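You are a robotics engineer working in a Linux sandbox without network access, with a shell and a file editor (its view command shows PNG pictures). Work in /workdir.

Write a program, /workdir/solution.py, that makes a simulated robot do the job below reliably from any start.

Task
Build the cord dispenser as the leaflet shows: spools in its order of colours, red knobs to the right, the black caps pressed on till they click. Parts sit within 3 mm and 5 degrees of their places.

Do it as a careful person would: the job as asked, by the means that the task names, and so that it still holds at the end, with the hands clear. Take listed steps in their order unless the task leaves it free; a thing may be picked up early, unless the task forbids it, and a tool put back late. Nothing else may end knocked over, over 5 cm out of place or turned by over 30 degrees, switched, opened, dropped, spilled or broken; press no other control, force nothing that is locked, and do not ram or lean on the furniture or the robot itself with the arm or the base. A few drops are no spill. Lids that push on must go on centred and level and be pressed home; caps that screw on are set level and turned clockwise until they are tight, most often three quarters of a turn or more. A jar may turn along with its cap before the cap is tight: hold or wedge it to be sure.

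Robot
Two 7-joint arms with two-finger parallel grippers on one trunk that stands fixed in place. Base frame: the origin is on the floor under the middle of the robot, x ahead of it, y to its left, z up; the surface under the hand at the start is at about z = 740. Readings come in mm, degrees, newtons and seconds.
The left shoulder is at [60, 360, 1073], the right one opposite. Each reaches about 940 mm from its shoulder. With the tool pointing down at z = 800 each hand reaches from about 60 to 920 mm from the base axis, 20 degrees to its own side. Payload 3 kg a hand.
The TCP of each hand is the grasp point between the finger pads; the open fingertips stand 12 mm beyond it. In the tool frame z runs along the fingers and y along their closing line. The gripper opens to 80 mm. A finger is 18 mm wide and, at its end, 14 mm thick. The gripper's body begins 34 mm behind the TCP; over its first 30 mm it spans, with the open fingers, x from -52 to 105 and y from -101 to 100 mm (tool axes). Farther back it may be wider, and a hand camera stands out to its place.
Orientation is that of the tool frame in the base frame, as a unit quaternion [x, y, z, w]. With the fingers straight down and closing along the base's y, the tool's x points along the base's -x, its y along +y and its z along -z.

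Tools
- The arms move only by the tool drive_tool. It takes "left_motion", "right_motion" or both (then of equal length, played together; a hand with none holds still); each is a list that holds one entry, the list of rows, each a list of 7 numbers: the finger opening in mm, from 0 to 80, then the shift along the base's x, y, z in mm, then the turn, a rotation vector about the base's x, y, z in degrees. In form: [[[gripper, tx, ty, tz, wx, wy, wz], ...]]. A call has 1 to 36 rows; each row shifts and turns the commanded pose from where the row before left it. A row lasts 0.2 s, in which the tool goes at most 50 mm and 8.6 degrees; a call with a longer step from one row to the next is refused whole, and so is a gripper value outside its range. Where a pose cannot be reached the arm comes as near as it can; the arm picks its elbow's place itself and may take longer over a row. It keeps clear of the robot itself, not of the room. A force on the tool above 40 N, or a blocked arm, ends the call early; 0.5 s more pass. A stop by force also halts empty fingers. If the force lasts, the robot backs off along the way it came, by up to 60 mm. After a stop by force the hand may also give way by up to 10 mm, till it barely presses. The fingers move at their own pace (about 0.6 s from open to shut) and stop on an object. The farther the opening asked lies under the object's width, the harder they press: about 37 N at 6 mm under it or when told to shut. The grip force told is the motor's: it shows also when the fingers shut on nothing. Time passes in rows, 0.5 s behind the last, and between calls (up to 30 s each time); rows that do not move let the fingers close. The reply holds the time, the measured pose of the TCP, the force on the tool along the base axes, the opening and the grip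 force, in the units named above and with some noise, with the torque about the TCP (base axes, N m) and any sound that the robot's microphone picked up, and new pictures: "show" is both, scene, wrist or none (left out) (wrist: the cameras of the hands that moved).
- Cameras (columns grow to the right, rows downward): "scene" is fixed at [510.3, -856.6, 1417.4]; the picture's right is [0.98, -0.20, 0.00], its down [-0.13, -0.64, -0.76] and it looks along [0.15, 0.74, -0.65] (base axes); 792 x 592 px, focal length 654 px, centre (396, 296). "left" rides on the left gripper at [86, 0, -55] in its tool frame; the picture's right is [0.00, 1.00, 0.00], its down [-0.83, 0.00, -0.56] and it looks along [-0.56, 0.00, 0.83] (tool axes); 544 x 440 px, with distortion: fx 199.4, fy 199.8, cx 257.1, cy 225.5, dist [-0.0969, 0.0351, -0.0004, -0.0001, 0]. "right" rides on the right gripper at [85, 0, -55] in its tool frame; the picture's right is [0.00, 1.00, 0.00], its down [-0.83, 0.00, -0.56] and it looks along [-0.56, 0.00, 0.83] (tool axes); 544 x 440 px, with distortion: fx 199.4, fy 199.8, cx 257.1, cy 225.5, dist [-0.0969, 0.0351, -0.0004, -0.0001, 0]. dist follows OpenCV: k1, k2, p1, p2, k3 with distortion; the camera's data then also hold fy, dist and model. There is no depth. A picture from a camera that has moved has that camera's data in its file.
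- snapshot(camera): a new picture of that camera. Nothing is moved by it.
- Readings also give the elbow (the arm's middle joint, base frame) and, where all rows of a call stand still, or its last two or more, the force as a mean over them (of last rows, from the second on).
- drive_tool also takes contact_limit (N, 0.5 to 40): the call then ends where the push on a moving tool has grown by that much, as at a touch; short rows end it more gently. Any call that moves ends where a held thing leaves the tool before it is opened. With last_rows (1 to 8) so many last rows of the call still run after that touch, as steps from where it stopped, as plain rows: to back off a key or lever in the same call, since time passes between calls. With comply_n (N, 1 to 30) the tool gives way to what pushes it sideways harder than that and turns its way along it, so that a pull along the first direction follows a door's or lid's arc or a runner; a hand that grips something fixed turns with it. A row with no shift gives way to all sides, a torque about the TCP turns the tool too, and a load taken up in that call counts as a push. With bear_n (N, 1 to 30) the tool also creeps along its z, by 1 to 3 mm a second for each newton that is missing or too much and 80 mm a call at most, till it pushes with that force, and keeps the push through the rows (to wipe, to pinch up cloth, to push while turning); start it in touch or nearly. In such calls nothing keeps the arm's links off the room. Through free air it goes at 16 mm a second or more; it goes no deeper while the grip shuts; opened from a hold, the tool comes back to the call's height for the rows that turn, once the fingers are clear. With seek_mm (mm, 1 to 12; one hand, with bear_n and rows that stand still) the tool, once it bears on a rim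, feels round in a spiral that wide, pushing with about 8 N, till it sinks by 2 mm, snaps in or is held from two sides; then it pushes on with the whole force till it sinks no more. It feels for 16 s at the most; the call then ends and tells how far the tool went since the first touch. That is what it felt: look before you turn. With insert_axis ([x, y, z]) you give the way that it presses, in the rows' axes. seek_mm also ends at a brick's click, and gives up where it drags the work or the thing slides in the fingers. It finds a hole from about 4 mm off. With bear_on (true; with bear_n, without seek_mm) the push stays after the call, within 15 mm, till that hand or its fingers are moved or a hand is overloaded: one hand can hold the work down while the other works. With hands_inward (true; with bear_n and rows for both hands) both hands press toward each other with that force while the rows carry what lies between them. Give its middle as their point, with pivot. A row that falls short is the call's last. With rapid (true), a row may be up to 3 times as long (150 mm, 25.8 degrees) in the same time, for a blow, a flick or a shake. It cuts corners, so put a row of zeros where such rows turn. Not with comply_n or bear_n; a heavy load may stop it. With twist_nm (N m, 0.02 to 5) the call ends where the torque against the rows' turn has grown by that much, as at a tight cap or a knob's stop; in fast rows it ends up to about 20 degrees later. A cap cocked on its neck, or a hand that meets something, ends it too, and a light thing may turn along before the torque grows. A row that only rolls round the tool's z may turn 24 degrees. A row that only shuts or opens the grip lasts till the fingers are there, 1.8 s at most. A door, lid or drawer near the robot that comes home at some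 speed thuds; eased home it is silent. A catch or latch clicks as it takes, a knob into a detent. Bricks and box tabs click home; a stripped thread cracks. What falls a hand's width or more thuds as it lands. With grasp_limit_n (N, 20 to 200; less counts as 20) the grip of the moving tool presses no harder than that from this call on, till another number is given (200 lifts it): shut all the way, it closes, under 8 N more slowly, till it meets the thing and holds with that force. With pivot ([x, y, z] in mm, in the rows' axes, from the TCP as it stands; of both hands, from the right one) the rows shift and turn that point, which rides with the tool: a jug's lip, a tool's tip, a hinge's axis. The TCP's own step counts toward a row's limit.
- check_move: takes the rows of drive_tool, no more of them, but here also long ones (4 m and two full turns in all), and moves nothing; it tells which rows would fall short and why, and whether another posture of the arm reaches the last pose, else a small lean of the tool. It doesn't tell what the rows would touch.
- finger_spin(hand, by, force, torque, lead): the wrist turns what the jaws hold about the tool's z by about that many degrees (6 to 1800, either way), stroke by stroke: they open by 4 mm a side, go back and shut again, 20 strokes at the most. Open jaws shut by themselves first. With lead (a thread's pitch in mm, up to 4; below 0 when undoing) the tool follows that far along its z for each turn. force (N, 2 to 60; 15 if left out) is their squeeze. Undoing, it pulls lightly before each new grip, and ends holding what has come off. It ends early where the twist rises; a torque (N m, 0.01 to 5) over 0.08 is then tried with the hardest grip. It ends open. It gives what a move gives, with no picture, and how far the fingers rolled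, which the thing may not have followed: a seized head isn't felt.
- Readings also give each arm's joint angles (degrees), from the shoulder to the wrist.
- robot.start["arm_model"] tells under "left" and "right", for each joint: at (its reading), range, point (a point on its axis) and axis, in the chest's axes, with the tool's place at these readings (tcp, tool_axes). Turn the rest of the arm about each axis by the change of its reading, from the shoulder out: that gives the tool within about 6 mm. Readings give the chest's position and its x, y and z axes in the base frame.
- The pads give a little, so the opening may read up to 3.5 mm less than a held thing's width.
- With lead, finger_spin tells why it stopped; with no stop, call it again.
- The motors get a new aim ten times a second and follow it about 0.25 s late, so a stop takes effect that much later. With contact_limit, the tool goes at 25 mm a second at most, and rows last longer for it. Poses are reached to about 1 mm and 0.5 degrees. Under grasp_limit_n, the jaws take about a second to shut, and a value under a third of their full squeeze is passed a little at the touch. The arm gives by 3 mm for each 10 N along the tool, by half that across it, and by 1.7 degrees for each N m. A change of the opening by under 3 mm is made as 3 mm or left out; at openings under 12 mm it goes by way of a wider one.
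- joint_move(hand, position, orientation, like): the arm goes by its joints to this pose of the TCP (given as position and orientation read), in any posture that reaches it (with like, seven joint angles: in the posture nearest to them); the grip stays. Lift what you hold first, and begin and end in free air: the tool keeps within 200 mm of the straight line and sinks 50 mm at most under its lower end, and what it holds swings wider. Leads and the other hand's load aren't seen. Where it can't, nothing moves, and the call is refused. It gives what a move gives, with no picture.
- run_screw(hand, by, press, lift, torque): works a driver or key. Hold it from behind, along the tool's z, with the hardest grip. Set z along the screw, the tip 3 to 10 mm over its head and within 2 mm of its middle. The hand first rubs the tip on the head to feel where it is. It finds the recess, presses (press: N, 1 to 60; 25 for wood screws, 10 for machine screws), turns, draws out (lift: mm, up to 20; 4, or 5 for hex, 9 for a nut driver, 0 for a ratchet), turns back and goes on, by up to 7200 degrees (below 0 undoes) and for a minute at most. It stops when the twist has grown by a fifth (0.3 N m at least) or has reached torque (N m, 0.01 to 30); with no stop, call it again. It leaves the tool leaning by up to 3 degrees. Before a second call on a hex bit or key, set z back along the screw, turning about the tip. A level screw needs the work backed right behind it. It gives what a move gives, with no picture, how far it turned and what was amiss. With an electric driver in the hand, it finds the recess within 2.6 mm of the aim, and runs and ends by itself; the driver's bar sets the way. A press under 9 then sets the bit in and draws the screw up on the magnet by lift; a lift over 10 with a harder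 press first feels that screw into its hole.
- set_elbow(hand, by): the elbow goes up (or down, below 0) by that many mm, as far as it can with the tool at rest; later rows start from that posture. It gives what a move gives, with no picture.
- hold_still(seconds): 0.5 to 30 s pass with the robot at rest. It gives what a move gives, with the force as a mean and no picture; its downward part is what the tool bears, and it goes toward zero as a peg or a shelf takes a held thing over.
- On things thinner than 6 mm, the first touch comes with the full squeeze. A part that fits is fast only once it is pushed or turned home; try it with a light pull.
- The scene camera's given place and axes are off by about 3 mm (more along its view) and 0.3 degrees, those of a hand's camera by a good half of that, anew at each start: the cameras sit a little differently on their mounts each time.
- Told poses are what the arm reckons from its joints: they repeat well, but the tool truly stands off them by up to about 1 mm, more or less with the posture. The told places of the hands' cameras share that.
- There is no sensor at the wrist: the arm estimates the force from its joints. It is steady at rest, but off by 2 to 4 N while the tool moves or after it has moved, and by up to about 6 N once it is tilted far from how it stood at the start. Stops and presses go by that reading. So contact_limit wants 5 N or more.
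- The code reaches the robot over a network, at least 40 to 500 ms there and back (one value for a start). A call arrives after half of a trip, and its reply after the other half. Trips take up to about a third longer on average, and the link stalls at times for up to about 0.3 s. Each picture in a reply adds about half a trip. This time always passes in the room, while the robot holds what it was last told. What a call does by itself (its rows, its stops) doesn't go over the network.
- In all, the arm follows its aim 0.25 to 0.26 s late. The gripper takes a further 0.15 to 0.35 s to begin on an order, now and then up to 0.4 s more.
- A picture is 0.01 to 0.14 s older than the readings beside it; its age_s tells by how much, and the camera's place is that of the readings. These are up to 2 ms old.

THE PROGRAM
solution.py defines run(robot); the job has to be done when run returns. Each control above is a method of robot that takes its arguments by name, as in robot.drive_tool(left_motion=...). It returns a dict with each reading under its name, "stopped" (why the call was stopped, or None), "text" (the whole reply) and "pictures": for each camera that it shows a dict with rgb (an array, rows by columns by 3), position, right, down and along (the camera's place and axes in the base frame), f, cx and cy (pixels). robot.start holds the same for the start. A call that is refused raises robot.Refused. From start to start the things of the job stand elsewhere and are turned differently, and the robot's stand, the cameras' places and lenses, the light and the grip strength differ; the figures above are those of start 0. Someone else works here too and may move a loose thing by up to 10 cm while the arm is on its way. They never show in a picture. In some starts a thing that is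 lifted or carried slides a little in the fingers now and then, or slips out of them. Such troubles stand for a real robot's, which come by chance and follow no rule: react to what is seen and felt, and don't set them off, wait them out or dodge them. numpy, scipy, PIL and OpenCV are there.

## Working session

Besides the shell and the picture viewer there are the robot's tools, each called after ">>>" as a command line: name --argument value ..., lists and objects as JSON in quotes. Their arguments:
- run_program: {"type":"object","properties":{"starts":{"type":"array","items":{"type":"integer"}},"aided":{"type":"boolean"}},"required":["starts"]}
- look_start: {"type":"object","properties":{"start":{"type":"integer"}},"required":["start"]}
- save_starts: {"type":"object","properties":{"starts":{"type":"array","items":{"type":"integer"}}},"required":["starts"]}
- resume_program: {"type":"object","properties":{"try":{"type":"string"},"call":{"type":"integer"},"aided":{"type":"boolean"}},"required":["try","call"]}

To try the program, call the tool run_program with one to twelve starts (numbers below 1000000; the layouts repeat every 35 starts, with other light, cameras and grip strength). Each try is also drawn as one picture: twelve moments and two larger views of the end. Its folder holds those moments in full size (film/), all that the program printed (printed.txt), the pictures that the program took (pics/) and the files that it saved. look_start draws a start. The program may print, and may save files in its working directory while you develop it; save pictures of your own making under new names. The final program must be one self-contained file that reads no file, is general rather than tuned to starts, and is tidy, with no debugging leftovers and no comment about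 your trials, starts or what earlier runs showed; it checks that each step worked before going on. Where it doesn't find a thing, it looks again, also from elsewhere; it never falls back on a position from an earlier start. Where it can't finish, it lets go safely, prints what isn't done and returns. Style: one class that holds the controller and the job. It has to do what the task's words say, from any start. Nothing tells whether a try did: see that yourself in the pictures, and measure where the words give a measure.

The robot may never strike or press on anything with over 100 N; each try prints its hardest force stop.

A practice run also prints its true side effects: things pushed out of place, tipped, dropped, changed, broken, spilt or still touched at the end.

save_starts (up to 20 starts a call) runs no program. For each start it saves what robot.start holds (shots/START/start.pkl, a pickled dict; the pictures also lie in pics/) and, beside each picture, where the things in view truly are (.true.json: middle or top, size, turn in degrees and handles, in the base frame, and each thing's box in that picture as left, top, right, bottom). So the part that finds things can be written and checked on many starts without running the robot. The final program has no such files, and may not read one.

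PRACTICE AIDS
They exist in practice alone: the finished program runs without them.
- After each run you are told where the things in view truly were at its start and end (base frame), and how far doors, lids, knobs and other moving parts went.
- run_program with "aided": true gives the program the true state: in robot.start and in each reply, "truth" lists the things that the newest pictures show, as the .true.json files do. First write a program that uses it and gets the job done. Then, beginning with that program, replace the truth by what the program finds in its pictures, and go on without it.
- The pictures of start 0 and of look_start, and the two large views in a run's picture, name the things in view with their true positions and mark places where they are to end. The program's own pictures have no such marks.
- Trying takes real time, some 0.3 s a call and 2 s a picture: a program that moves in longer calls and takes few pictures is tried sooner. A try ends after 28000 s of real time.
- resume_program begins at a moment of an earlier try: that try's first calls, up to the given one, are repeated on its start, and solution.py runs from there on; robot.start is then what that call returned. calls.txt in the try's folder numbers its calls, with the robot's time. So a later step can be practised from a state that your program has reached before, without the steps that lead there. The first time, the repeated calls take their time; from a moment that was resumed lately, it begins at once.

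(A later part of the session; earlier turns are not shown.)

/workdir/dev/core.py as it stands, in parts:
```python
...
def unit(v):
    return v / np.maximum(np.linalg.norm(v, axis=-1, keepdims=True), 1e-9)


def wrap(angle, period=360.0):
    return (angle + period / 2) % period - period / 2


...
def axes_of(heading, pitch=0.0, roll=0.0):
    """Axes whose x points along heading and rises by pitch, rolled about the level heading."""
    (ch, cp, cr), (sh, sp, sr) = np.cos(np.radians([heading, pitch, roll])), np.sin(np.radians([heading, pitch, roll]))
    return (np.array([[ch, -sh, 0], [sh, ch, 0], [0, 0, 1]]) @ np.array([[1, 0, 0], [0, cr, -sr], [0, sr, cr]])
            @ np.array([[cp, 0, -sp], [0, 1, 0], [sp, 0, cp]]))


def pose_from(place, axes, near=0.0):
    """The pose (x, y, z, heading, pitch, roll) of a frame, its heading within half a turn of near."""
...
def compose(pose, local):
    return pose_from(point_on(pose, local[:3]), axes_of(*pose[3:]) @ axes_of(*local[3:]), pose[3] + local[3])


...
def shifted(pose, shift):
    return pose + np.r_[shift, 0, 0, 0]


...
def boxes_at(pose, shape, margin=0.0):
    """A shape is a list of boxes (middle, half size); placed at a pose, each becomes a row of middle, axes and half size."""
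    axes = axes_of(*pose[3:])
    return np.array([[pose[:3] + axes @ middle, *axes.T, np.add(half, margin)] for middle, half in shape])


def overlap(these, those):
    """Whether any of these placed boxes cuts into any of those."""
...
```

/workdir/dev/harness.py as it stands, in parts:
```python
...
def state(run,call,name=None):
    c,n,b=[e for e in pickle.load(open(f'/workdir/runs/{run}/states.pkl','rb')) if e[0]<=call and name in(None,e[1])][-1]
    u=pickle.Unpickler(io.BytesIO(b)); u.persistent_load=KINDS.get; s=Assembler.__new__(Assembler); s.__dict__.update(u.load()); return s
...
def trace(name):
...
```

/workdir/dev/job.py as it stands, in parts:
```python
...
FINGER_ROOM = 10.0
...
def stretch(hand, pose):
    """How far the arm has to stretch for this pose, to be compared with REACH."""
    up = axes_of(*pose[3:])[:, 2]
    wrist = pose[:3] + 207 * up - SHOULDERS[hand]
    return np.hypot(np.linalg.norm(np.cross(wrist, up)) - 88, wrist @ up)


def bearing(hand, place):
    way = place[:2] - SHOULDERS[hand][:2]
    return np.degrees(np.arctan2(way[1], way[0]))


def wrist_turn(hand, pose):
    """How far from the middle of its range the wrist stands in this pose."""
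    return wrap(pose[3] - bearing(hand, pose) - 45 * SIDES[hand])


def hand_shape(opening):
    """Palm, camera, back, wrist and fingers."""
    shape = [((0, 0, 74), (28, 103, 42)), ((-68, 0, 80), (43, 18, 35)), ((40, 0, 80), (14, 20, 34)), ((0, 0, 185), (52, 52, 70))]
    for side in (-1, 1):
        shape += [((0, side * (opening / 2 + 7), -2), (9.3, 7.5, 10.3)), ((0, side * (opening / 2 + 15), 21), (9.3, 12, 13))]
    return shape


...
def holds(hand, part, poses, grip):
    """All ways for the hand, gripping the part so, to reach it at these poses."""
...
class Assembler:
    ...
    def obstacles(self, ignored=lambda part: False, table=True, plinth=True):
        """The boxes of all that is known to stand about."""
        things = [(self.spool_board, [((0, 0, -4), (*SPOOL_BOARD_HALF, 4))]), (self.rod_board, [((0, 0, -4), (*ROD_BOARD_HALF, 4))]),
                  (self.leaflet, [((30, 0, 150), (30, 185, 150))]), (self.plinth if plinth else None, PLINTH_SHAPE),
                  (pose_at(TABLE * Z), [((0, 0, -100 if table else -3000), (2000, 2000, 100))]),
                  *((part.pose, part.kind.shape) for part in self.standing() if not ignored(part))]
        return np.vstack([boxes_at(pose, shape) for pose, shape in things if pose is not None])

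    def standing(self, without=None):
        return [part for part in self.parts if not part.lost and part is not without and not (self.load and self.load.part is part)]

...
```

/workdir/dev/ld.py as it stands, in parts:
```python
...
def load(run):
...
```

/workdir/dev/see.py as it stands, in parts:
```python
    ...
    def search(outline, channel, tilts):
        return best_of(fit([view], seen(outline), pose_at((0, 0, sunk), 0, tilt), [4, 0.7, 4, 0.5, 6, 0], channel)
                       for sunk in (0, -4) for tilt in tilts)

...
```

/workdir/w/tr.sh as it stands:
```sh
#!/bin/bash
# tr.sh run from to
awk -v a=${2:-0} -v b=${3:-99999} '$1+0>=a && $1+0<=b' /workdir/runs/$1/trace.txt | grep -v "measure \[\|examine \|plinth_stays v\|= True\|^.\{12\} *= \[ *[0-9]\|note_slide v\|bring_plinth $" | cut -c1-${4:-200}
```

>>> run_program --starts '[1,2,3,4,5,6,7,8]' --aided true

```text
start 1: the program ran to its end; ended at 636 s after 361 calls; force stops 0; side effects: none; picture: runs/023_start1/film.png
truly, at the start (base frame, mm): dispenser plinth middle [747.0, -83.0, 757.0], turned -109.0 degrees; dispenser cheek middle [784.0, -320.0, 781.0], turned -91.0 degrees; dispenser cheek middle [782.0, -400.0, 781.0], turned -91.0 degrees; cherry cord spool middle [767.0, 130.0, 765.0], turned 0.0 degrees; tangerine cord spool middle [705.0, 210.0, 765.0], turned 0.0 degrees; canary cord spool middle [829.0, 130.0, 765.0], turned 0.0 degrees; fern cord spool middle [705.0, 130.0, 765.0], turned 0.0 degrees; cobalt cord spool middle [829.0, 210.0, 765.0], turned 0.0 degrees; iris cord spool middle [767.0, 210.0, 765.0], turned 0.0 degrees; spool rod middle [632.0, -358.0, 767.0], turned 179.0 degrees; spool rod middle [687.0, -359.0, 767.0], turned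 179.0 degrees; rod cap middle [644.0, 210.0, 761.0], turned 180.0 degrees; rod cap middle [644.0, 130.0, 761.0], turned 180.0 degrees; spool board middle [740.0, 170.0, 749.0], turned -90.0 degrees; spool pack middle [622.0, 425.0, 759.0], turned -95.0 degrees; spool pack middle [710.0, 425.0, 759.0], turned -84.0 degrees
truly, at the end (base frame, mm): dispenser plinth middle [676.0, -41.0, 757.0], turned -91.0 degrees; dispenser cheek middle [674.0, -116.0, 782.0], turned -91.0 degrees; dispenser cheek middle [677.0, 33.0, 782.0], turned -91.0 degrees; cherry cord spool middle [649.0, 4.0, 782.0], turned -1.0 degrees; tangerine cord spool middle [648.0, -42.0, 782.0], turned -2.0 degrees; canary cord spool middle [647.0, -87.0, 782.0], turned -2.0 degrees; fern cord spool middle [705.0, 3.0, 782.0], turned -1.0 degrees; cobalt cord spool middle [704.0, -42.0, 782.0], turned -2.0 degrees; iris cord spool middle [703.0, -87.0, 783.0], turned -1.0 degrees; spool rod middle [632.0, -358.0, 767.0], turned 179.0 degrees; spool rod middle [687.0, -359.0, 767.0], turned 179.0 degrees; rod cap middle [647.0, 208.0, 761.0], turned -179.0 degrees; rod cap middle [650.0, 129.0, 761.0], turned 0.0 degrees; spool pack middle [622.0, 425.0, 759.0], turned -95.0 degrees; calculator middle [350.0, -580.0, 810.0], turned 174.0 degrees; spool pack middle [622.0, 519.0, 759.0], turned -86.0 degrees
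Could not thread the first rod: no way to grip the first rod. Not done: thread the first rod; thread the second rod; press on the first cap; press on the second cap; centre the first rod; centre the second rod.
worst 314.5 far 4  ['189:the spool does not go down into its place', '314:no way to grip the first rod', '324:no way to grip the first rod', '334:no way to grip the first rod', '344:no way to grip the first rod', '354:no way to grip the first rod'] cpu 34

start 2: the program ran to its end; ended at 1964 s after 1013 calls; force stops 0; side effects: none; picture: runs/023_start2/film.png
truly, at the start (base frame, mm): dispenser plinth middle [798.0, -148.0, 757.0], turned -112.0 degrees; dispenser cheek middle [846.0, -371.0, 781.0], turned -90.0 degrees; dispenser cheek middle [845.0, -451.0, 781.0], turned -90.0 degrees; cherry cord spool middle [817.0, 80.0, 765.0], turned 0.0 degrees; tangerine cord spool middle [755.0, 160.0, 765.0], turned 0.0 degrees; canary cord spool middle [879.0, 80.0, 765.0], turned 0.0 degrees; fern cord spool middle [755.0, 80.0, 765.0], turned 0.0 degrees; cobalt cord spool middle [879.0, 160.0, 765.0], turned 0.0 degrees; iris cord spool middle [817.0, 160.0, 765.0], turned 0.0 degrees; spool rod middle [695.0, -412.0, 767.0], turned 180.0 degrees; spool rod middle [750.0, -412.0, 767.0], turned 180.0 degrees; rod cap middle [694.0, 160.0, 761.0], turned 180.0 degrees; rod cap middle [694.0, 80.0, 761.0], turned 180.0 degrees; rod board middle [790.0, -411.0, 753.0], turned -90.0 degrees; calculator middle [400.0, -630.0, 810.0], turned 174.0 degrees; spool board middle [790.0, 120.0, 749.0], turned -90.0 degrees
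truly, at the end (base frame, mm): dispenser plinth middle [665.0, -70.0, 757.0], turned -91.0 degrees; dispenser cheek middle [663.0, -145.0, 782.0], turned -91.0 degrees; dispenser cheek middle [665.0, 4.0, 782.0], turned -91.0 degrees; cherry cord spool middle [637.0, -24.0, 782.0], turned -1.0 degrees; tangerine cord spool middle [637.0, -72.0, 782.0], turned -1.0 degrees; canary cord spool middle [880.0, 80.0, 765.0], turned -179.0 degrees; fern cord spool middle [694.0, -25.0, 782.0], turned -1.0 degrees; cobalt cord spool middle [693.0, -71.0, 782.0], turned 179.0 degrees; iris cord spool middle [692.0, -117.0, 782.0], turned -1.0 degrees; spool rod middle [695.0, -412.0, 767.0], turned 180.0 degrees; spool rod middle [750.0, -412.0, 767.0], turned 180.0 degrees; rod cap middle [696.0, 160.0, 761.0], turned 180.0 degrees; rod cap middle [697.0, 78.0, 761.0], turned 0.0 degrees; calculator middle [400.0, -630.0, 810.0], turned 174.0 degrees; spool pack middle [672.0, 469.0, 759.0], turned -86.0 degrees; spool pack middle [672.0, 375.0, 759.0], turned -95.0 degrees
Could not lay the front row of spools: the left hand does not reach its place. Not done: lay the front row of spools; thread the first rod; thread the second rod; press on the first cap; press on the second cap; centre the first rod; centre the second rod.
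worst 343.9 far 5 tangerine cord spool [ 2.5  0.  -0.3] 0 ['186:the left hand does not reach its place', '224:the left hand does not reach its place', '266:the left hand does not reach its place', '308:the left hand does not reach its place', '366:the left hand does not reach its place', '468:the left hand does not reach its place'] cpu 46

start 3: the program ran to its end; ended at 1452 s after 689 calls; force stops 5, the hardest at 51 N; side effects: none; picture: runs/023_start3/film.png
truly, at the start (base frame, mm): dispenser plinth middle [731.0, -216.0, 757.0], turned -86.0 degrees; dispenser cheek middle [797.0, -486.0, 781.0], turned -100.0 degrees; dispenser cheek middle [783.0, -564.0, 781.0], turned -100.0 degrees; cherry cord spool middle [767.0, -20.0, 765.0], turned 0.0 degrees; tangerine cord spool middle [705.0, 60.0, 765.0], turned 0.0 degrees; canary cord spool middle [829.0, -20.0, 765.0], turned 0.0 degrees; fern cord spool middle [705.0, -20.0, 765.0], turned 0.0 degrees; cobalt cord spool middle [829.0, 60.0, 765.0], turned 0.0 degrees; iris cord spool middle [767.0, 60.0, 765.0], turned 0.0 degrees; spool rod middle [642.0, -499.0, 767.0], turned 170.0 degrees; spool rod middle [696.0, -509.0, 767.0], turned 170.0 degrees; rod cap middle [644.0, 60.0, 761.0], turned 180.0 degrees; rod cap middle [644.0, -20.0, 761.0], turned 180.0 degrees; spool pack middle [622.0, 275.0, 759.0], turned -95.0 degrees; spool board middle [740.0, 20.0, 749.0], turned -90.0 degrees; spool pack middle [710.0, 275.0, 759.0], turned -84.0 degrees
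truly, at the end (base frame, mm): dispenser plinth middle [610.0, -144.0, 757.0], turned -94.0 degrees; dispenser cheek middle [605.0, -218.0, 782.0], turned 86.0 degrees; dispenser cheek middle [615.0, -70.0, 782.0], turned -94.0 degrees; cherry cord spool middle [586.0, -98.0, 783.0], turned 176.0 degrees; tangerine cord spool middle [582.0, -144.0, 782.0], turned 176.0 degrees; canary cord spool middle [579.0, -188.0, 782.0], turned -4.0 degrees; fern cord spool middle [641.0, -100.0, 782.0], turned -4.0 degrees; cobalt cord spool middle [637.0, -148.0, 782.0], turned -4.0 degrees; iris cord spool middle [635.0, -192.0, 782.0], turned -6.0 degrees; spool rod middle [582.0, -145.0, 782.0], turned -4.0 degrees; spool rod middle [637.0, -152.0, 782.0], turned 176.0 degrees; rod cap middle [651.0, 65.0, 761.0], turned 178.0 degrees; spool pack middle [622.0, 369.0, 759.0], turned -86.0 degrees; spool pack middle [622.0, 275.0, 759.0], turned -95.0 degrees; spool pack middle [710.0, 369.0, 759.0], turned -92.0 degrees; rod board middle [736.0, -515.0, 753.0], turned -100.0 degrees
Could not press on the first cap: the right hand was stopped: stopped in row 10 (left hand): the force on the tool passed its limit at 41 N (the readings are from after the stop) (hand on the other arm); the commanded pose is now the measured one. Not done: press on the first cap; press on the second cap; centre the first rod; centre the second rod.
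worst 56.5 far 1 rod cap [-2.  -0.4  0.2] 38 ['647:the cap has not clicked', '663:row 1 steps farther than a row can; nothing moved', '666:the right hand was stopped: stopped in row 3 (right hand): t', '670:the right hand was stopped: stopped in row 3 (left hand): th', '680:the right hand was stopped: stopped in row 10 (left hand): t'] cpu 63

start 4: the program ran to its end; ended at 1447 s after 844 calls; force stops 0; side effects: none; picture: runs/023_start4/film.png
truly, at the start (base frame, mm): dispenser plinth middle [787.0, -119.0, 757.0], turned -87.0 degrees; dispenser cheek middle [832.0, -356.0, 781.0], turned -86.0 degrees; dispenser cheek middle [837.0, -435.0, 781.0], turned -86.0 degrees; cherry cord spool middle [817.0, 80.0, 765.0], turned 0.0 degrees; tangerine cord spool middle [755.0, 160.0, 765.0], turned 0.0 degrees; canary cord spool middle [879.0, 80.0, 765.0], turned 0.0 degrees; fern cord spool middle [755.0, 80.0, 765.0], turned 0.0 degrees; cobalt cord spool middle [879.0, 160.0, 765.0], turned 0.0 degrees; iris cord spool middle [817.0, 160.0, 765.0], turned 0.0 degrees; spool rod middle [685.0, -406.0, 767.0], turned -176.0 degrees; spool rod middle [740.0, -402.0, 767.0], turned -176.0 degrees; rod cap middle [694.0, 160.0, 761.0], turned 180.0 degrees; rod cap middle [694.0, 80.0, 761.0], turned 180.0 degrees; spool pack middle [672.0, 375.0, 759.0], turned -95.0 degrees; spool pack middle [760.0, 375.0, 759.0], turned -84.0 degrees; spool board middle [790.0, 120.0, 749.0], turned -90.0 degrees
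truly, at the end (base frame, mm): dispenser plinth middle [663.0, -71.0, 757.0], turned -91.0 degrees; dispenser cheek middle [662.0, -145.0, 782.0], turned -90.0 degrees; dispenser cheek middle [664.0, 4.0, 782.0], turned -91.0 degrees; cherry cord spool middle [635.0, -25.0, 782.0], turned 0.0 degrees; tangerine cord spool middle [635.0, -73.0, 782.0], turned -1.0 degrees; canary cord spool middle [882.0, 74.0, 765.0], turned -180.0 degrees; fern cord spool middle [692.0, -25.0, 782.0], turned -1.0 degrees; cobalt cord spool middle [691.0, -71.0, 782.0], turned 179.0 degrees; iris cord spool middle [691.0, -117.0, 782.0], turned -1.0 degrees; spool rod middle [685.0, -406.0, 767.0], turned -176.0 degrees; spool rod middle [740.0, -402.0, 767.0], turned -176.0 degrees; rod cap middle [699.0, 160.0, 761.0], turned 1.0 degrees; rod cap middle [698.0, 79.0, 761.0], turned 180.0 degrees; calculator middle [400.0, -630.0, 810.0], turned 174.0 degrees; spool pack middle [672.0, 469.0, 759.0], turned -86.0 degrees; spool pack middle [672.0, 375.0, 759.0], turned -95.0 degrees
Could not lay the front row of spools: the left hand does not reach its place. Not done: lay the front row of spools; thread the first rod; thread the second rod; press on the first cap; press on the second cap; centre the first rod; centre the second rod.
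worst 335.8 far 5 tangerine cord spool [ 2.5  0.  -0.3] 0 ['194:the left hand does not reach its place', '196:the blue spool slipped out of the fingers', '303:the left hand does not reach its place', '339:the left hand does not reach its place', '375:the left hand does not reach its place', '415:the left hand does not reach its place'] cpu 39

start 5: the program ran to its end; ended at 632 s after 358 calls; force stops 0; side effects: none; picture: runs/023_start5/film.png
truly, at the start (base frame, mm): dispenser plinth middle [713.0, -107.0, 757.0], turned -86.0 degrees; dispenser cheek middle [797.0, -320.0, 781.0], turned -93.0 degrees; dispenser cheek middle [792.0, -399.0, 781.0], turned -93.0 degrees; cherry cord spool middle [767.0, 130.0, 765.0], turned 0.0 degrees; tangerine cord spool middle [705.0, 210.0, 765.0], turned 0.0 degrees; canary cord spool middle [829.0, 130.0, 765.0], turned 0.0 degrees; fern cord spool middle [705.0, 130.0, 765.0], turned 0.0 degrees; cobalt cord spool middle [829.0, 210.0, 765.0], turned 0.0 degrees; iris cord spool middle [767.0, 210.0, 765.0], turned 0.0 degrees; spool rod middle [644.0, -352.0, 767.0], turned 177.0 degrees; spool rod middle [699.0, -355.0, 767.0], turned 177.0 degrees; rod cap middle [644.0, 210.0, 761.0], turned 180.0 degrees; rod cap middle [644.0, 130.0, 761.0], turned 180.0 degrees; rod board middle [739.0, -356.0, 753.0], turned -93.0 degrees; spool board middle [740.0, 170.0, 749.0], turned -90.0 degrees; spool pack middle [622.0, 425.0, 759.0], turned -95.0 degrees
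truly, at the end (base frame, mm): dispenser plinth middle [662.0, -57.0, 757.0], turned -90.0 degrees; dispenser cheek middle [661.0, -132.0, 782.0], turned -90.0 degrees; dispenser cheek middle [662.0, 17.0, 782.0], turned -90.0 degrees; cherry cord spool middle [634.0, -12.0, 782.0], turned 0.0 degrees; tangerine cord spool middle [634.0, -58.0, 782.0], turned -1.0 degrees; canary cord spool middle [633.0, -104.0, 782.0], turned 0.0 degrees; fern cord spool middle [690.0, -12.0, 782.0], turned 0.0 degrees; cobalt cord spool middle [690.0, -58.0, 782.0], turned 0.0 degrees; iris cord spool middle [690.0, -104.0, 782.0], turned 0.0 degrees; spool rod middle [644.0, -352.0, 767.0], turned 177.0 degrees; spool rod middle [699.0, -355.0, 767.0], turned 177.0 degrees; rod cap middle [646.0, 210.0, 761.0], turned 4.0 degrees; rod cap middle [646.0, 130.0, 761.0], turned 2.0 degrees; spool pack middle [622.0, 425.0, 759.0], turned -95.0 degrees; calculator middle [350.0, -580.0, 810.0], turned 174.0 degrees; spool pack middle [622.0, 519.0, 759.0], turned -86.0 degrees
Could not thread the first rod: no way to grip the first rod. Not done: thread the first rod; thread the second rod; press on the first cap; press on the second cap; centre the first rod; centre the second rod.
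worst 294.7 far 4  ['311:no way to grip the first rod', '321:no way to grip the first rod', '331:no way to grip the first rod', '341:no way to grip the first rod', '351:no way to grip the first rod'] cpu 33

start 6: the program ran to its end; ended at 1014 s after 521 calls; force stops 1, the hardest at 40 N; side effects: none; picture: runs/023_start6/film.png
truly, at the start (base frame, mm): dispenser plinth middle [749.0, -82.0, 757.0], turned -89.0 degrees; dispenser cheek middle [786.0, -319.0, 781.0], turned -90.0 degrees; dispenser cheek middle [786.0, -399.0, 781.0], turned -90.0 degrees; cherry cord spool middle [767.0, 130.0, 765.0], turned 0.0 degrees; tangerine cord spool middle [705.0, 210.0, 765.0], turned 0.0 degrees; canary cord spool middle [829.0, 130.0, 765.0], turned 0.0 degrees; fern cord spool middle [705.0, 130.0, 765.0], turned 0.0 degrees; cobalt cord spool middle [829.0, 210.0, 765.0], turned 0.0 degrees; iris cord spool middle [767.0, 210.0, 765.0], turned 0.0 degrees; spool rod middle [636.0, -360.0, 767.0], turned 180.0 degrees; spool rod middle [691.0, -360.0, 767.0], turned 180.0 degrees; rod cap middle [644.0, 210.0, 761.0], turned 180.0 degrees; rod cap middle [644.0, 130.0, 761.0], turned 180.0 degrees; spool pack middle [622.0, 425.0, 759.0], turned -95.0 degrees; spool board middle [740.0, 170.0, 749.0], turned -90.0 degrees; spool pack middle [710.0, 425.0, 759.0], turned -84.0 degrees
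truly, at the end (base frame, mm): dispenser plinth middle [626.0, 0.0, 757.0], turned -90.0 degrees; dispenser cheek middle [626.0, -74.0, 782.0], turned -90.0 degrees; dispenser cheek middle [626.0, 75.0, 782.0], turned -90.0 degrees; cherry cord spool middle [598.0, 46.0, 782.0], turned 0.0 degrees; tangerine cord spool middle [598.0, 0.0, 782.0], turned 0.0 degrees; canary cord spool middle [597.0, -46.0, 782.0], turned 0.0 degrees; fern cord spool middle [653.0, 44.0, 782.0], turned 179.0 degrees; cobalt cord spool middle [653.0, -1.0, 782.0], turned 180.0 degrees; iris cord spool middle [654.0, -46.0, 782.0], turned -179.0 degrees; spool rod middle [637.0, -361.0, 767.0], turned -180.0 degrees; spool rod middle [692.0, -360.0, 767.0], turned -180.0 degrees; rod cap middle [654.0, 324.0, 761.0], turned -4.0 degrees; rod cap middle [643.0, 244.0, 761.0], turned -179.0 degrees; spool pack middle [622.0, 428.0, 759.0], turned -96.0 degrees; calculator middle [350.0, -580.0, 810.0], turned 174.0 degrees; spool pack middle [623.0, 522.0, 759.0], turned -87.0 degrees
Could not thread the first rod: no way to grip the first rod. Not done: thread the first rod; thread the second rod; press on the first cap; press on the second cap; centre the first rod; centre the second rod.
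worst 359.6 far 4  ['90:the left cheek cannot be taken there', '103:the cheek does not go into the slot', '232:the left hand was stopped: stopped in row 1 (left hand): the', '289:the spool does not go down into its place', '426:no way to grip the first rod', '448:no way to grip the first rod'] cpu 50

start 7: the program ran to its end; ended at 773 s after 438 calls; force stops 0; side effects: none; picture: runs/023_start7/film.png
truly, at the start (base frame, mm): dispenser plinth middle [775.0, -63.0, 757.0], turned -96.0 degrees; dispenser cheek middle [848.0, -322.0, 781.0], turned -93.0 degrees; dispenser cheek middle [844.0, -402.0, 781.0], turned -93.0 degrees; cherry cord spool middle [817.0, 130.0, 765.0], turned 0.0 degrees; tangerine cord spool middle [755.0, 210.0, 765.0], turned 0.0 degrees; canary cord spool middle [879.0, 130.0, 765.0], turned 0.0 degrees; fern cord spool middle [755.0, 130.0, 765.0], turned 0.0 degrees; cobalt cord spool middle [879.0, 210.0, 765.0], turned 0.0 degrees; iris cord spool middle [817.0, 210.0, 765.0], turned 0.0 degrees; spool rod middle [695.0, -355.0, 767.0], turned 177.0 degrees; spool rod middle [750.0, -358.0, 767.0], turned 177.0 degrees; rod cap middle [694.0, 210.0, 761.0], turned 180.0 degrees; rod cap middle [694.0, 130.0, 761.0], turned 180.0 degrees; calculator middle [400.0, -580.0, 810.0], turned 174.0 degrees; rod board middle [791.0, -359.0, 753.0], turned -93.0 degrees; spool board middle [790.0, 170.0, 749.0], turned -90.0 degrees
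truly, at the end (base frame, mm): dispenser plinth middle [686.0, -25.0, 757.0], turned -92.0 degrees; dispenser cheek middle [684.0, -99.0, 782.0], turned -91.0 degrees; dispenser cheek middle [689.0, 50.0, 782.0], turned -92.0 degrees; cherry cord spool middle [660.0, 22.0, 782.0], turned -1.0 degrees; tangerine cord spool middle [659.0, -25.0, 782.0], turned -2.0 degrees; canary cord spool middle [657.0, -70.0, 782.0], turned -2.0 degrees; fern cord spool middle [716.0, 20.0, 782.0], turned -2.0 degrees; cobalt cord spool middle [714.0, -26.0, 782.0], turned 178.0 degrees; iris cord spool middle [714.0, -72.0, 782.0], turned -2.0 degrees; spool rod middle [695.0, -355.0, 767.0], turned 177.0 degrees; spool rod middle [750.0, -358.0, 767.0], turned 177.0 degrees; rod cap middle [695.0, 210.0, 761.0], turned 180.0 degrees; rod cap middle [695.0, 130.0, 761.0], turned 180.0 degrees; calculator middle [400.0, -580.0, 810.0], turned 174.0 degrees; rubber stamp middle [430.0, -700.0, 839.0], turned -172.0 degrees; spool pack middle [672.0, 425.0, 759.0], turned -95.0 degrees
Could not thread the first rod: no way to grip the first rod. Not done: thread the first rod; thread the second rod; press on the first cap; press on the second cap; centre the first rod; centre the second rod.
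worst 329.6 far 4  ['391:no way to grip the first rod', '401:no way to grip the first rod', '411:no way to grip the first rod', '421:no way to grip the first rod', '431:no way to grip the first rod'] cpu 53

start 8: the program ran to its end; ended at 855 s after 409 calls; force stops 0; side effects: none; picture: runs/023_start8/film.png
truly, at the start (base frame, mm): dispenser plinth middle [773.0, -81.0, 757.0], turned -105.0 degrees; dispenser cheek middle [814.0, -307.0, 781.0], turned -77.0 degrees; dispenser cheek middle [831.0, -385.0, 781.0], turned -77.0 degrees; cherry cord spool middle [817.0, 130.0, 765.0], turned 0.0 degrees; tangerine cord spool middle [755.0, 210.0, 765.0], turned 0.0 degrees; canary cord spool middle [879.0, 130.0, 765.0], turned 0.0 degrees; fern cord spool middle [755.0, 130.0, 765.0], turned 0.0 degrees; cobalt cord spool middle [879.0, 210.0, 765.0], turned 0.0 degrees; iris cord spool middle [817.0, 210.0, 765.0], turned 0.0 degrees; spool rod middle [676.0, -380.0, 767.0], turned -167.0 degrees; spool rod middle [730.0, -368.0, 767.0], turned -167.0 degrees; rod cap middle [694.0, 210.0, 761.0], turned 180.0 degrees; rod cap middle [694.0, 130.0, 761.0], turned 180.0 degrees; rod board middle [769.0, -358.0, 753.0], turned -77.0 degrees; spool board middle [790.0, 170.0, 749.0], turned -90.0 degrees
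truly, at the end (base frame, mm): dispenser plinth middle [685.0, -22.0, 757.0], turned -91.0 degrees; dispenser cheek middle [685.0, -96.0, 782.0], turned -91.0 degrees; dispenser cheek middle [686.0, 52.0, 782.0], turned -91.0 degrees; cherry cord spool middle [658.0, 24.0, 782.0], turned -1.0 degrees; tangerine cord spool middle [658.0, -22.0, 782.0], turned -1.0 degrees; canary cord spool middle [656.0, -68.0, 782.0], turned -1.0 degrees; fern cord spool middle [714.0, 23.0, 782.0], turned -1.0 degrees; cobalt cord spool middle [714.0, -22.0, 783.0], turned 179.0 degrees; iris cord spool middle [713.0, -68.0, 782.0], turned -1.0 degrees; spool rod middle [676.0, -380.0, 767.0], turned -167.0 degrees; spool rod middle [730.0, -368.0, 767.0], turned -167.0 degrees; rod cap middle [696.0, 210.0, 761.0], turned 2.0 degrees; rod cap middle [696.0, 130.0, 761.0], turned 1.0 degrees; calculator middle [400.0, -580.0, 810.0], turned 174.0 degrees; rubber stamp middle [430.0, -700.0, 839.0], turned -172.0 degrees; spool pack middle [672.0, 425.0, 759.0], turned -95.0 degrees
Could not thread the first rod: no way to grip the first rod. Not done: thread the first rod; thread the second rod; press on the first cap; press on the second cap; centre the first rod; centre the second rod.
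worst 350.7 far 4  ['362:no way to grip the first rod', '372:no way to grip the first rod', '382:no way to grip the first rod', '392:no way to grip the first rod', '402:no way to grip the first rod'] cpu 37
```

```bash
cd /workdir; cat > w/why.py <<'E'
import sys; sys.path.insert(0,'/workdir/dev')
from harness import *
def why(s,part,hand,poses,gs=None):
    names=['spoolboard','rodboard','leaflet','plinth','table']+[p.name for p in s.standing() if p is not part for _ in p.kind.shape]
    ob=s.obstacles(lambda m:m is part)
    for g in gs or part.kind.grasps:
        ways=list(holds(hand,part,poses,g.pose))
        print(' grasp',g.pose,len(ways),'ways')
        for way in sorted(ways,key=lambda w:abs(w[0][5])+abs(w[0][4]))[:2]:
            for h in way:
                hits=[(['palm','cam','back','wrist','f','fu','f','fu'][i],n) for i,b in enumerate(boxes_at(h,hand_shape(g.width+FINGER_ROOM))) for n,o in zip(names,ob) if overlap(b[None],o[None])]
                print('   ',h,f'stretch {stretch(hand,h):.0f} wt {wrist_turn(hand,h):.0f}',hits)
E
cat > w/a.py <<'E'
from why import *
s=state('023_start1',324,'fetch'); rod=s.rods[0]; print(rod.pose,rod.goal,s.rods[1].pose)
why(s,rod,'right',[rod.pose])
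why(s,rod,'right',[rod.goal,compose(s.plinth,shifted(rod.seat,(ROD_TIP+28)*X))])
E
cd w; python3 a.py; cd ..; w/tr.sh 023_start2 170 190
```

```text
[ 630.2 -443.6  768.    88.6   -0.     0. ] [ 645.9 -128.8  781.7   88.9    0.     0. ] [ 684.  -443.5  772.    87.8   -3.2    0. ]
 grasp [ -7.   0.   3. 180. -50.   0.] 9 ways
    [ 630.1 -450.6  771.   -91.4  -50.     0. ] stretch 554 wt -127 []
    [ 630.  -450.6  771.   -91.4  -50.     2. ] stretch 550 wt -127 []
 grasp [ -7.    0.    3.5 180.  -42.    0. ] 9 ways
    [ 630.1 -450.6  771.5  -91.4  -42.     0. ] stretch 541 wt -127 []
    [ 629.9 -450.6  771.5  -91.4  -42.     2. ] stretch 536 wt -127 []
 grasp [  0.   0.   5. 180. -10.   0.] 9 ways
    [ 630.2 -443.6  773.   -91.4  -10.     0. ] stretch 503 wt -128 []
    [ 630.1 -443.6  773.   -91.4  -10.     2. ] stretch 496 wt -128 []
 grasp [ -7.   0.   3. 180. -50.   0.] 0 ways
 grasp [ -7.    0.    3.5 180.  -42.    0. ] 0 ways
 grasp [  0.   0.   5. 180. -10.   0.] 0 ways
 172  338.0    =  w 44.8
 173  339.4   measure_slide v41 -> [[ 0.7  0.2  0.8 -0.5  0.1  0. ] 0.78]
 174  341.1   set_down [816.4 160.6 765.1  90.3   0.    0. ]
 178  348.1     measure_slide v42 -> [[ 2.   0.1  0.  -0.7  0.4  0. ] 0.87]
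 178  348.1     =  held-gripped [ 0.  0.  0.  0. -0. -0.] true-est [0.2 0.4 1.3] yaw 58.0 tilt 90
 186  370.2    SETBACK the left hand does not reach its place
 186  370.2 recover 
 186  370.2  set_down [878.8 160.5 764.6  92.2   0.    0. ]
 190  377.3    measure_slide v43 -> [[ 0.3  0.1  0.4 -0.8  8.2  0. ] 0.89]
 190  377.3    =  held-gripped [ 0.  0.  0.  0. -0. -0.] true-est [0.2 0.3 1. ] yaw 2.0 tilt 90
```

```bash
cd /workdir; cat > w/a.py <<'E'
from why import *
import glob
R=[]
for f in sorted(glob.glob('/workdir/runs/02[23]_start*/data.pkl')):
    for e in pickle.load(open(f,'rb')):
        r=e['read']; h=e['h']; p=pose_from(r[h+'_position'],Rotation.from_quat(r[h+'_orientation']).as_matrix()@DOWN)
        A=axes_of(*p[3:]); up=A[:,2]; w=p[:3]+207*up
        S=SHOULDERS[h]; d=w-S; 
        # forearm: elbow above the line
        e_=np.array(r[h+'_elbow']); fo=unit(w-e_); t=np.degrees(np.arctan2(fo@A[:,1],fo@A[:,0]))
        level=unit(d*[1,1,0]); L=np.linalg.norm(d); 
        f2=unit(level-0.55*Z); t2=np.degrees(np.arctan2(f2@A[:,1],f2@A[:,0]))
        R.append([SIDES[h],r[h+'_joint angles'][6],wrist_turn(h,p),wrap(p[3]-bearing(h,w)-45*SIDES[h]),wrap(-t-45*SIDES[h]),wrap(-t2-45*SIDES[h]),p[4],p[5],p[3],*r[h+'_joint angles'][:6]])
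R=np.array(R); print(len(R))
for sd in (-1,1):
    Q=R[R[:,0]==sd]; flat=Q[np.abs(Q[:,6])<3]
    for sg in (1,-1): print(sd,sg,np.median(wrap(flat[:,1]-sg*flat[:,2])),np.std(wrap(flat[:,1]-sg*flat[:,2])))
big=R[np.abs(R[:,6])>25]
np.set_printoptions(precision=0)
print(big[np.unique(np.round(big[:,[0,6,8]]/[1,10,20]),axis=0,return_index=True)[1]])
print(pickle.load(open('/workdir/shots/0/start.pkl','rb'))['arm_model']['right'])
E
cd w; python3 a.py
```

```text
1091
-1 1 -40.631407823378154 6.2083485704786305
-1 -1 -17.50379665801347 77.95165130027752
1 1 7.1317438200425585 74.03970444548857
1 -1 -40.94410989515674 7.365435749271281
[[  -1.  -98.  -87.  -79.  -58.  -45.  -45.    0. -160.   46.   79.  -31.   51.  -20.   31.]
 [  -1. -121. -114. -111.  -90.  -91.  -35.   -0. -178.   -1.   86.   46.   46.  -87.   39.]
 [  -1. -120. -116. -113.  -89.  -89.  -40.    0.  179.   -3.   90.   55.   46. -102.   38.]
 [  -1. -123. -115. -112.  -92.  -93.  -35.    0. -179.   -4.   90.   57.   45.  -97.   43.]
 [  -1. -100.  -64.  -58.  -56.  -43.  -25.    0. -134.   36.   76.  -19.   29.   -7.   70.]
 [  -1. -173. -134. -134. -131. -134.  -25.    0.  151.   24.   55.    8.   71.  -12.   29.]
 [  -1. -125. -116. -113.  -94.  -96.  -35.    0.  180.   -4.   91.   58.   45.  -97.   42.]
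 [  -1.   16.   61.   63.   64.   71.   25.   -0.    1.   26.   76.  -17.   51.   13.   31.]
 [   1.   34. -123. -110.  -87.  -97.  -50.    0. -100.  -27.   50.   -8.   92.   54.   75.]
 [   1.   26.  -56.  -58.  -66.  -66.   28.   -0.    0.   18.   26.   -7.  119.  -15.    9.]]
{'at': [0.84, -8.82, 0.84, 130.9, 0.05, 57.83, 1.63], 'range': [[-164.0, 164.0], [-99.0, 99.0], [-164.0, 164.0], [6.0, 174.0], [-164.0, 164.0], [-33.0, 179.0], [-209.0, 119.0]], 'point': [[60.0, -360.0, 0.0], [60.0, -360.0, 0.0], [11.6, -360.7, 312.3], [93.1, -358.3, 324.9], [462.1, -347.8, 190.8], [462.1, -347.8, 190.8], [550.2, -345.4, 83.9]], 'axis': [[0.0, 0.0, 1.0], [-0.0147, 0.9999, 0.0], [-0.1532, -0.0023, 0.9882], [-0.0292, 0.9996, -0.0023], [0.8469, 0.0236, -0.5312], [-0.0288, 0.9996, -0.0015], [0.0015, -0.0015, -1.0]], 'slides': [False, False, False, False, False, False, False], 'tcp': [550.4, -345.6, -16.1], 'tool_axes': [[-1.0, -0.0004, -0.0015], [-0.0004, 1.0, -0.0015], [0.0015, -0.0015, -1.0]]}
```

```bash
cd /workdir; grep -n "set_rod\|set_cap" runs/023_start3/trace.txt | head -5; w/tr.sh 023_start3 505 690 175 | grep -v "see_plinth\|= \[v"
```

```text
290: 436  893.9 set_rod first rod
344: 528 1115.3 set_rod second rod
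386: 593 1279.2 set_cap first cap first rod
423: 649 1379.9 set_cap first cap first rod
433: 665 1412.4 set_cap first cap first rod
 511 1077.0    =  w 18.8
 512 1078.4   measure_slide v123 -> [[ 0.3 -0.  -1.6  0.  -2.5  0. ] 0.59]
 512 1078.4   thread first rod 109.55
 513 1081.0      right [ 579.3 -252.   787.1  -91.6  -49.9   -0.1] F [-1.4, -1.5, 5.9] w 18.8 stopped in row 6 (right hand): the force on the tool changed by as muc 
 515 1084.4    let_go [ 580.2 -239.1  782.3   88.4    0.     0. ] [ 88.8 -28.   13.9 180.    0.    0. ]
 524 1106.4   locate first rod
 528 1115.3    =  [ 580.6 -240.4  785.5   88.4    0.     0. ] true-est [ 0.4 -0.1 -3.5] yaw 178.0 tilt 90
 528 1115.3 set_rod second rod
 532 1124.7  set_spool purple spool
 544 1155.4  locate second rod
 549 1167.8   survey 0
 559 1196.0   =  [ 681.2 -592.9  768.2   79.3   -0.     0. ] true-est [ 0.2  1.  -1.2] yaw 170.0 tilt 90
 559 1196.0  fetch second rod [right] [[ 88.8  28.   13.9 180.    0.    0. ] [295.8  28.   13.9 180.    0.    0. ]]
 559 1196.0   close_on second rod plan(right [ -7.   0.   3. 180. -50.   0.] at [ 679.9 -599.7  771.2 -100.7  -50.     0. ] cost 61)
 567 1213.5    =  w 18.8
 568 1215.0   measure_slide v141 -> [[ 2.3  0.2 -2.2  1.1 -7.9  0. ] 0.76]
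 569 1217.0   = right
 569 1217.0  hold_plinth 
 576 1231.6   measure_slide v143 -> [[-1.8  0.2  1.   0.8  1.5  0. ] 0.79]
 576 1231.6   =  held-gripped [0. 0. 0. 0. 0. 0.] true-est [ 0.5  1.4 -1. ] yaw 179.0 tilt 90
 577 1233.6  thread second rod 295.80
 579 1245.4     right [ 635.3 -263.3  786.3  -91.5  -50.     0. ] F [-1.1, -0.1, 4.7] w 18.8 stopped in row 36 (right hand): the force on the tool changed by as mu 
 581 1249.6   let_go [ 636.  -240.4  782.2   88.4    0.     0. ] [ 88.8  28.   13.9 180.    0.    0. ]
 583 1253.4  centre_rod second rod 3.00
 589 1270.2   locate second rod
 593 1279.2    =  [ 635.4 -241.2  785.5   88.5    0.     0. ] true-est [ 0.2 -0.4 -3.5] yaw 178.0 tilt 90
 593 1279.2 set_cap first cap first rod
 599 1293.6  fetch first cap [left] [[-91.2 -28.   13.9   0.    0.    0. ] [-109.2  -28.    13.9    0.     0.     0. ]]
 599 1293.6   locate first cap
 603 1302.8     facing_bore left [649.6 -16.7 760.9  90.2   0.    0. ]
 605 1306.2    =  [649.6 -16.7 760.9 270.2   0.    0. ] true-est [1.3 0.4 0.1] yaw 180.0 tilt 90
 605 1306.2   close_on first cap plan(left [-1.   0.   8.3  0.   0.   0. ] at [649.6 -15.7 769.2 -89.8   0.    0. ] cost 1)
 619 1328.2    =  w 18.9
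 620 1329.6   measure_slide v153 -> [[ -5.9  -0.1   5.4   0.1 -12.    0. ] 0.72]
 621 1331.4   = left
 624 1335.6   measure_slide v154 -> [[0. 0. 0. 0. 0. 0.] 0.00]
 624 1335.6   =  held-gripped [0. 0. 0. 0. 0. 0.] true-est [ 0.5  0.2 -0.4] yaw 179.0 tilt 90
 624 1335.6  put_finger right -28.00 97.30
 627 1343.2  slip_on first cap
 631 1350.7   span 188.9 F [-2.0, -1.6, -0.8] [-1.3, -0.8, -0.4]
 631 1350.7   let_go [585.1 -60.7 782.4 -91.5   0.    0. ] [-89.2 -28.   13.9   0.    0.    0. ]
 633 1354.8  put_finger left -28.00 -101.70
 636 1359.8  press_home first cap
 637 1361.4   span 197.5 F [-2.3, 4.0, -0.2] [-0.6, -5.4, 1.4]
 638 1362.9   span 197.2 F [-2.0, 9.4, 0.1] [-1.1, -9.1, -0.9]
 639 1364.3   span 197.0 F [-1.4, 14.1, 0.5] [-0.5, -13.7, 0.2]
 640 1365.9   span 195.3 F [-2.4, 17.3, -1.2] [-2.0, -20.6, 1.9]
 641 1367.4   span 195.5 F [-3.0, 24.2, -1.2] [-1.8, -24.0, 1.3]
 642 1368.8   span 195.0 F [-2.5, 27.5, -1.2] [-1.3, -30.3, -1.5]
 643 1370.2   span 194.8 F [-1.1, 33.4, -1.5] [-1.2, -34.5, -1.8]
 644 1371.5     left [586.5 -38.2 788.1 -90.7  16.   -0.6] F [-2.2, 4.7, -0.3] w 0.0 right [ 577.5 -258.4  788.2  -92.8  -16.    -0.1] F [-1.7, -3.7, 0.9] w 9.9 stopped in row
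 644 1371.5   span 196.4 F [-2.2, 4.7, -0.3] [-1.7, -3.7, 0.9]
 647 1377.4   SETBACK the cap has not clicked
 647 1377.4 recover 
 649 1379.9 set_cap first cap first rod
 655 1392.4  put_finger right -28.00 97.30
 658 1400.7  put_finger left -28.00 -101.70
 661 1406.3  press_home first cap
 662 1408.1   span 95.6 F [-3.5, 10.8, 17.4] [4.1, -13.8, -17.5]
 663 1408.1   SETBACK row 1 steps farther than a row can; nothing moved
 663 1408.1 recover 
 665 1412.4    right [ 577.2 -259.   824.2  -92.5  -17.6   -0.4] F [0.1, -1.7, -0.6] w 0.0 stopped in row 5 (right hand): the force on the tool passed its limit  
 665 1412.4 set_cap first cap first rod
 666 1413.8     right [ 573.8 -265.2  849.7  -93.8  -15.    -1.9] F [-4.9, -6.8, 4.8] w 0.0 stopped in row 3 (right hand): the force on the tool passed its limit  
 666 1413.8   SETBACK the right hand was stopped: stopped in row 3 (right hand): the force on the tool passed its limit at 51 N (the readings are from after the stop) (hand on
 666 1413.8 recover 
 668 1416.3 set_cap first cap first rod
 670 1418.7     right [ 568.5 -283.9  877.   -88.1  -10.8   -4.1] F [-1.7, 0.0, 1.4] w 79.7 stopped in row 3 (left hand): the force on the tool passed its limit a 
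 670 1418.7   SETBACK the right hand was stopped: stopped in row 3 (left hand): the force on the tool passed its limit at 40 N (the readings are from after the stop) (hand on 
 670 1418.7 recover 
 673 1423.0 set_cap first cap first rod
 679 1434.1  put_finger right -28.00 97.30
 680 1439.6     right [ 548.4 -372.9  900.5  -48.6   -8.9    6.9] F [-0.4, 0.5, 0.2] w 0.0 stopped in row 10 (left hand): the force on the tool passed its limit  
 680 1439.6   SETBACK the right hand was stopped: stopped in row 10 (left hand): the force on the tool passed its limit at 41 N (the readings are from after the stop) (hand on
 680 1439.6 recover 
 686 1450.8 dispenser cheek [0.7 0.2 0.3] 0
 686 1450.8 dispenser cheek [-0.7 -0.2  0.3] 0
 686 1450.8 fern cord spool [-0.4 -0.1 -0.3] 0
 686 1450.8 cobalt cord spool [ 2.1 -0.8 -0.3] 0
 686 1450.8 iris cord spool [ 0.4  0.3 -0.3] 2.0
 686 1450.8 cherry cord spool [1.5 0.8 0.7] 0
 686 1450.8 tangerine cord spool [ 2.   0.1 -0.3] 0
 686 1450.8 canary cord spool [ 0.4  0.1 -0.3] 0
 686 1450.8 spool rod [ 2.3 -0.5  0.2] 0
 686 1450.8 spool rod [-0.8  0.1  0.2] 0
 686 1450.8 rod cap [ -2.  -56.4   0.2] 38.0
 686 1450.8 rod cap [-2.  -0.4  0.2] 38.0
 686 1450.8 VERDICT worst 56.5 far 1 rod cap [-2.  -0.4  0.2] 38 | ['647:the cap has not clicked', '663:row 1 steps farther than a row can; nothing moved', '666:the right hand
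```

```bash
cd /workdir; python3 - <<'E'
import glob,re
import numpy as np
for f in sorted(glob.glob('runs/02[23]_start*/trace.txt')):
    part=None; out=[]; n=0
    for l in open(f):
        m=re.search(r'close_on (\w+ \w+)',l)
        if m: part=m[1]
        m=re.search(r'measure_slide v(\d+) -> (.*)',l)
        if m: ms=m[0]
        m=re.search(r'held-gripped .* true-est \[(.*?)\] (.*)',l)
        if m:
            e=np.array(m[1].split(),float); n+=1
            if np.abs(e).max()>2.2: out.append(f'   {l[:4]} {part} {e} {m[2]} {ms[14:]}')
        if 'slipped out' in l: out.append('   '+l[:4]+' SLIP '+part)
    print(f[5:-10],n,'carries'); print('\n'.join(out))
E
w/tr.sh 023_start3 436 511 175 | grep -v "see_plinth\|= \[v"
```

```text
022_start0 8 carries
    170 blue spool [1.2 0.1 3. ] yaw 0.0 tilt 90 v42 -> [[ 0.4 -0.1  2.8  0.2 -3.3  0. ] 0.69]
    231 SLIP red spool
    304 yellow spool [ 0.2 -0.8 -4.1] yaw -1.0 tilt 90 v70 -> [[ 4.7  0.6  6.2  0.1 -2.3  0. ] 0.28]
    329 SLIP red spool
    405 SLIP red spool
023_start1 10 carries

023_start2 46 carries
    300 blue spool [ 0.2 -0.5  2.3] yaw 60.0 tilt 90 v57 -> [[ 0.8  0.1  0.9 -0.1  0.1  0. ] 0.87]
    837 yellow spool [-0.4 -1.   2.3] yaw 151.0 tilt 90 v136 -> [[-0.1  0.1  1.4 -0.5 -8.1  0. ] 0.70]
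023_start3 14 carries
    341 orange spool [ 1.1 -0.8  2.3] yaw 4.0 tilt 91 v87 -> [[-9.1  0.6  7.   0.7 -5.4  0. ] 0.59]
023_start4 38 carries
    196 SLIP blue spool
    494 yellow spool [0.  2.6 0.5] yaw 176.0 tilt 90 v90 -> [[ 2.7  0.1  0.7 -0.2 -7.7  0. ] 0.74]
    534 yellow spool [0.2 2.4 1.1] yaw 0.0 tilt 90 v95 -> [[1.7 0.1 1.2 0.1 0.3 0. ] 0.78]
    720 yellow spool [0.6 2.6 0. ] yaw 179.0 tilt 90 v120 -> [[2.6 0.  0.1 0.  0.4 0. ] 0.72]
    841 SLIP yellow spool
023_start5 8 carries

023_start6 11 carries
     93 left cheek [  1.3   0.8 -11.9] yaw -90.0 tilt 2 v26 -> [[ -0.3  -0.  -15.4   0.2  -2.6   0. ] 0.93]
    125 left cheek [0.  0.5 9.1] yaw -91.0 tilt 0 v30 -> [[-2.1 -0.6  4.5 -0.  -0.3  0. ] 0.21]
023_start7 10 carries

023_start8 11 carries

 436  893.9 set_rod first rod
 442  911.3  locate first rod
 446  922.8   =  [ 626.5 -582.9  769.2   79.2   -0.     0. ] true-est [ 0.3  0.5 -2.2] yaw 170.0 tilt 90
 446  922.8  fetch first rod [right] [[ 88.8 -28.   13.9 180.    0.    0. ] [295.8 -28.   13.9 180.    0.    0. ]]
 446  922.8   close_on first rod plan(right [ -7.   0.   3. 180. -50.   0.] at [ 625.2 -589.7  772.2 -100.8  -50.     0. ] cost 61)
 454  940.6    =  w 18.8
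 455  942.1   measure_slide v110 -> [[ 0.4  0.1 -0.6 -0.5  1.   0. ] 0.78]
 456  944.1   = right
 456  944.1  hold_plinth 
 463  960.3   measure_slide v112 -> [[ 1.1  0.1 -1.5 -0.1  0.4  0. ] 0.84]
 463  960.3   =  held-gripped [0. 0. 0. 0. 0. 0.] true-est [ 0.1 -0.4 -2.1] yaw 179.0 tilt 90
 466  965.1  thread first rod 295.80
 468  976.7     right [ 578.5 -282.7  785.5  -90.9  -50.1    0.3] F [1.3, -2.7, 1.7] w 18.8 stopped in row 36 (right hand): the force on the tool changed by as mu 
 470  980.3     right [ 578.7 -275.6  786.4  -90.8  -50.2   -0.1] F [-0.5, -1.0, -0.9] w 18.8 stopped in row 6 (right hand): the force on the tool changed by as muc 
 472  983.8     right [ 577.9 -270.1  784.8  -90.9  -50.6   -0.1] F [-0.8, -1.8, 4.7] w 18.8 stopped in row 5 (right hand): the force on the tool changed by as muc 
 474  987.4   let_go [ 578.4 -254.7  782.4   89.2    0.     0. ] [ 88.8 -28.   13.9 180.    0.    0. ]
 476  992.0  centre_rod first rod 3.00
 483 1010.6   locate first rod
 487 1019.3    survey 0
 497 1046.3    =  [ 578.5 -259.8  785.2   88.4    0.     0. ] true-est [ 0.9 -1.1 -4.2] yaw 172.0 tilt 91
 497 1046.3   hold_plinth 
 502 1059.6   close_on first rod plan(right [ -7.   0.   3. 180. -50.   0.] at [ 578.3 -266.8  788.2  -91.6  -50.     0. ] cost 62)
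 511 1077.0    =  w 18.8
```

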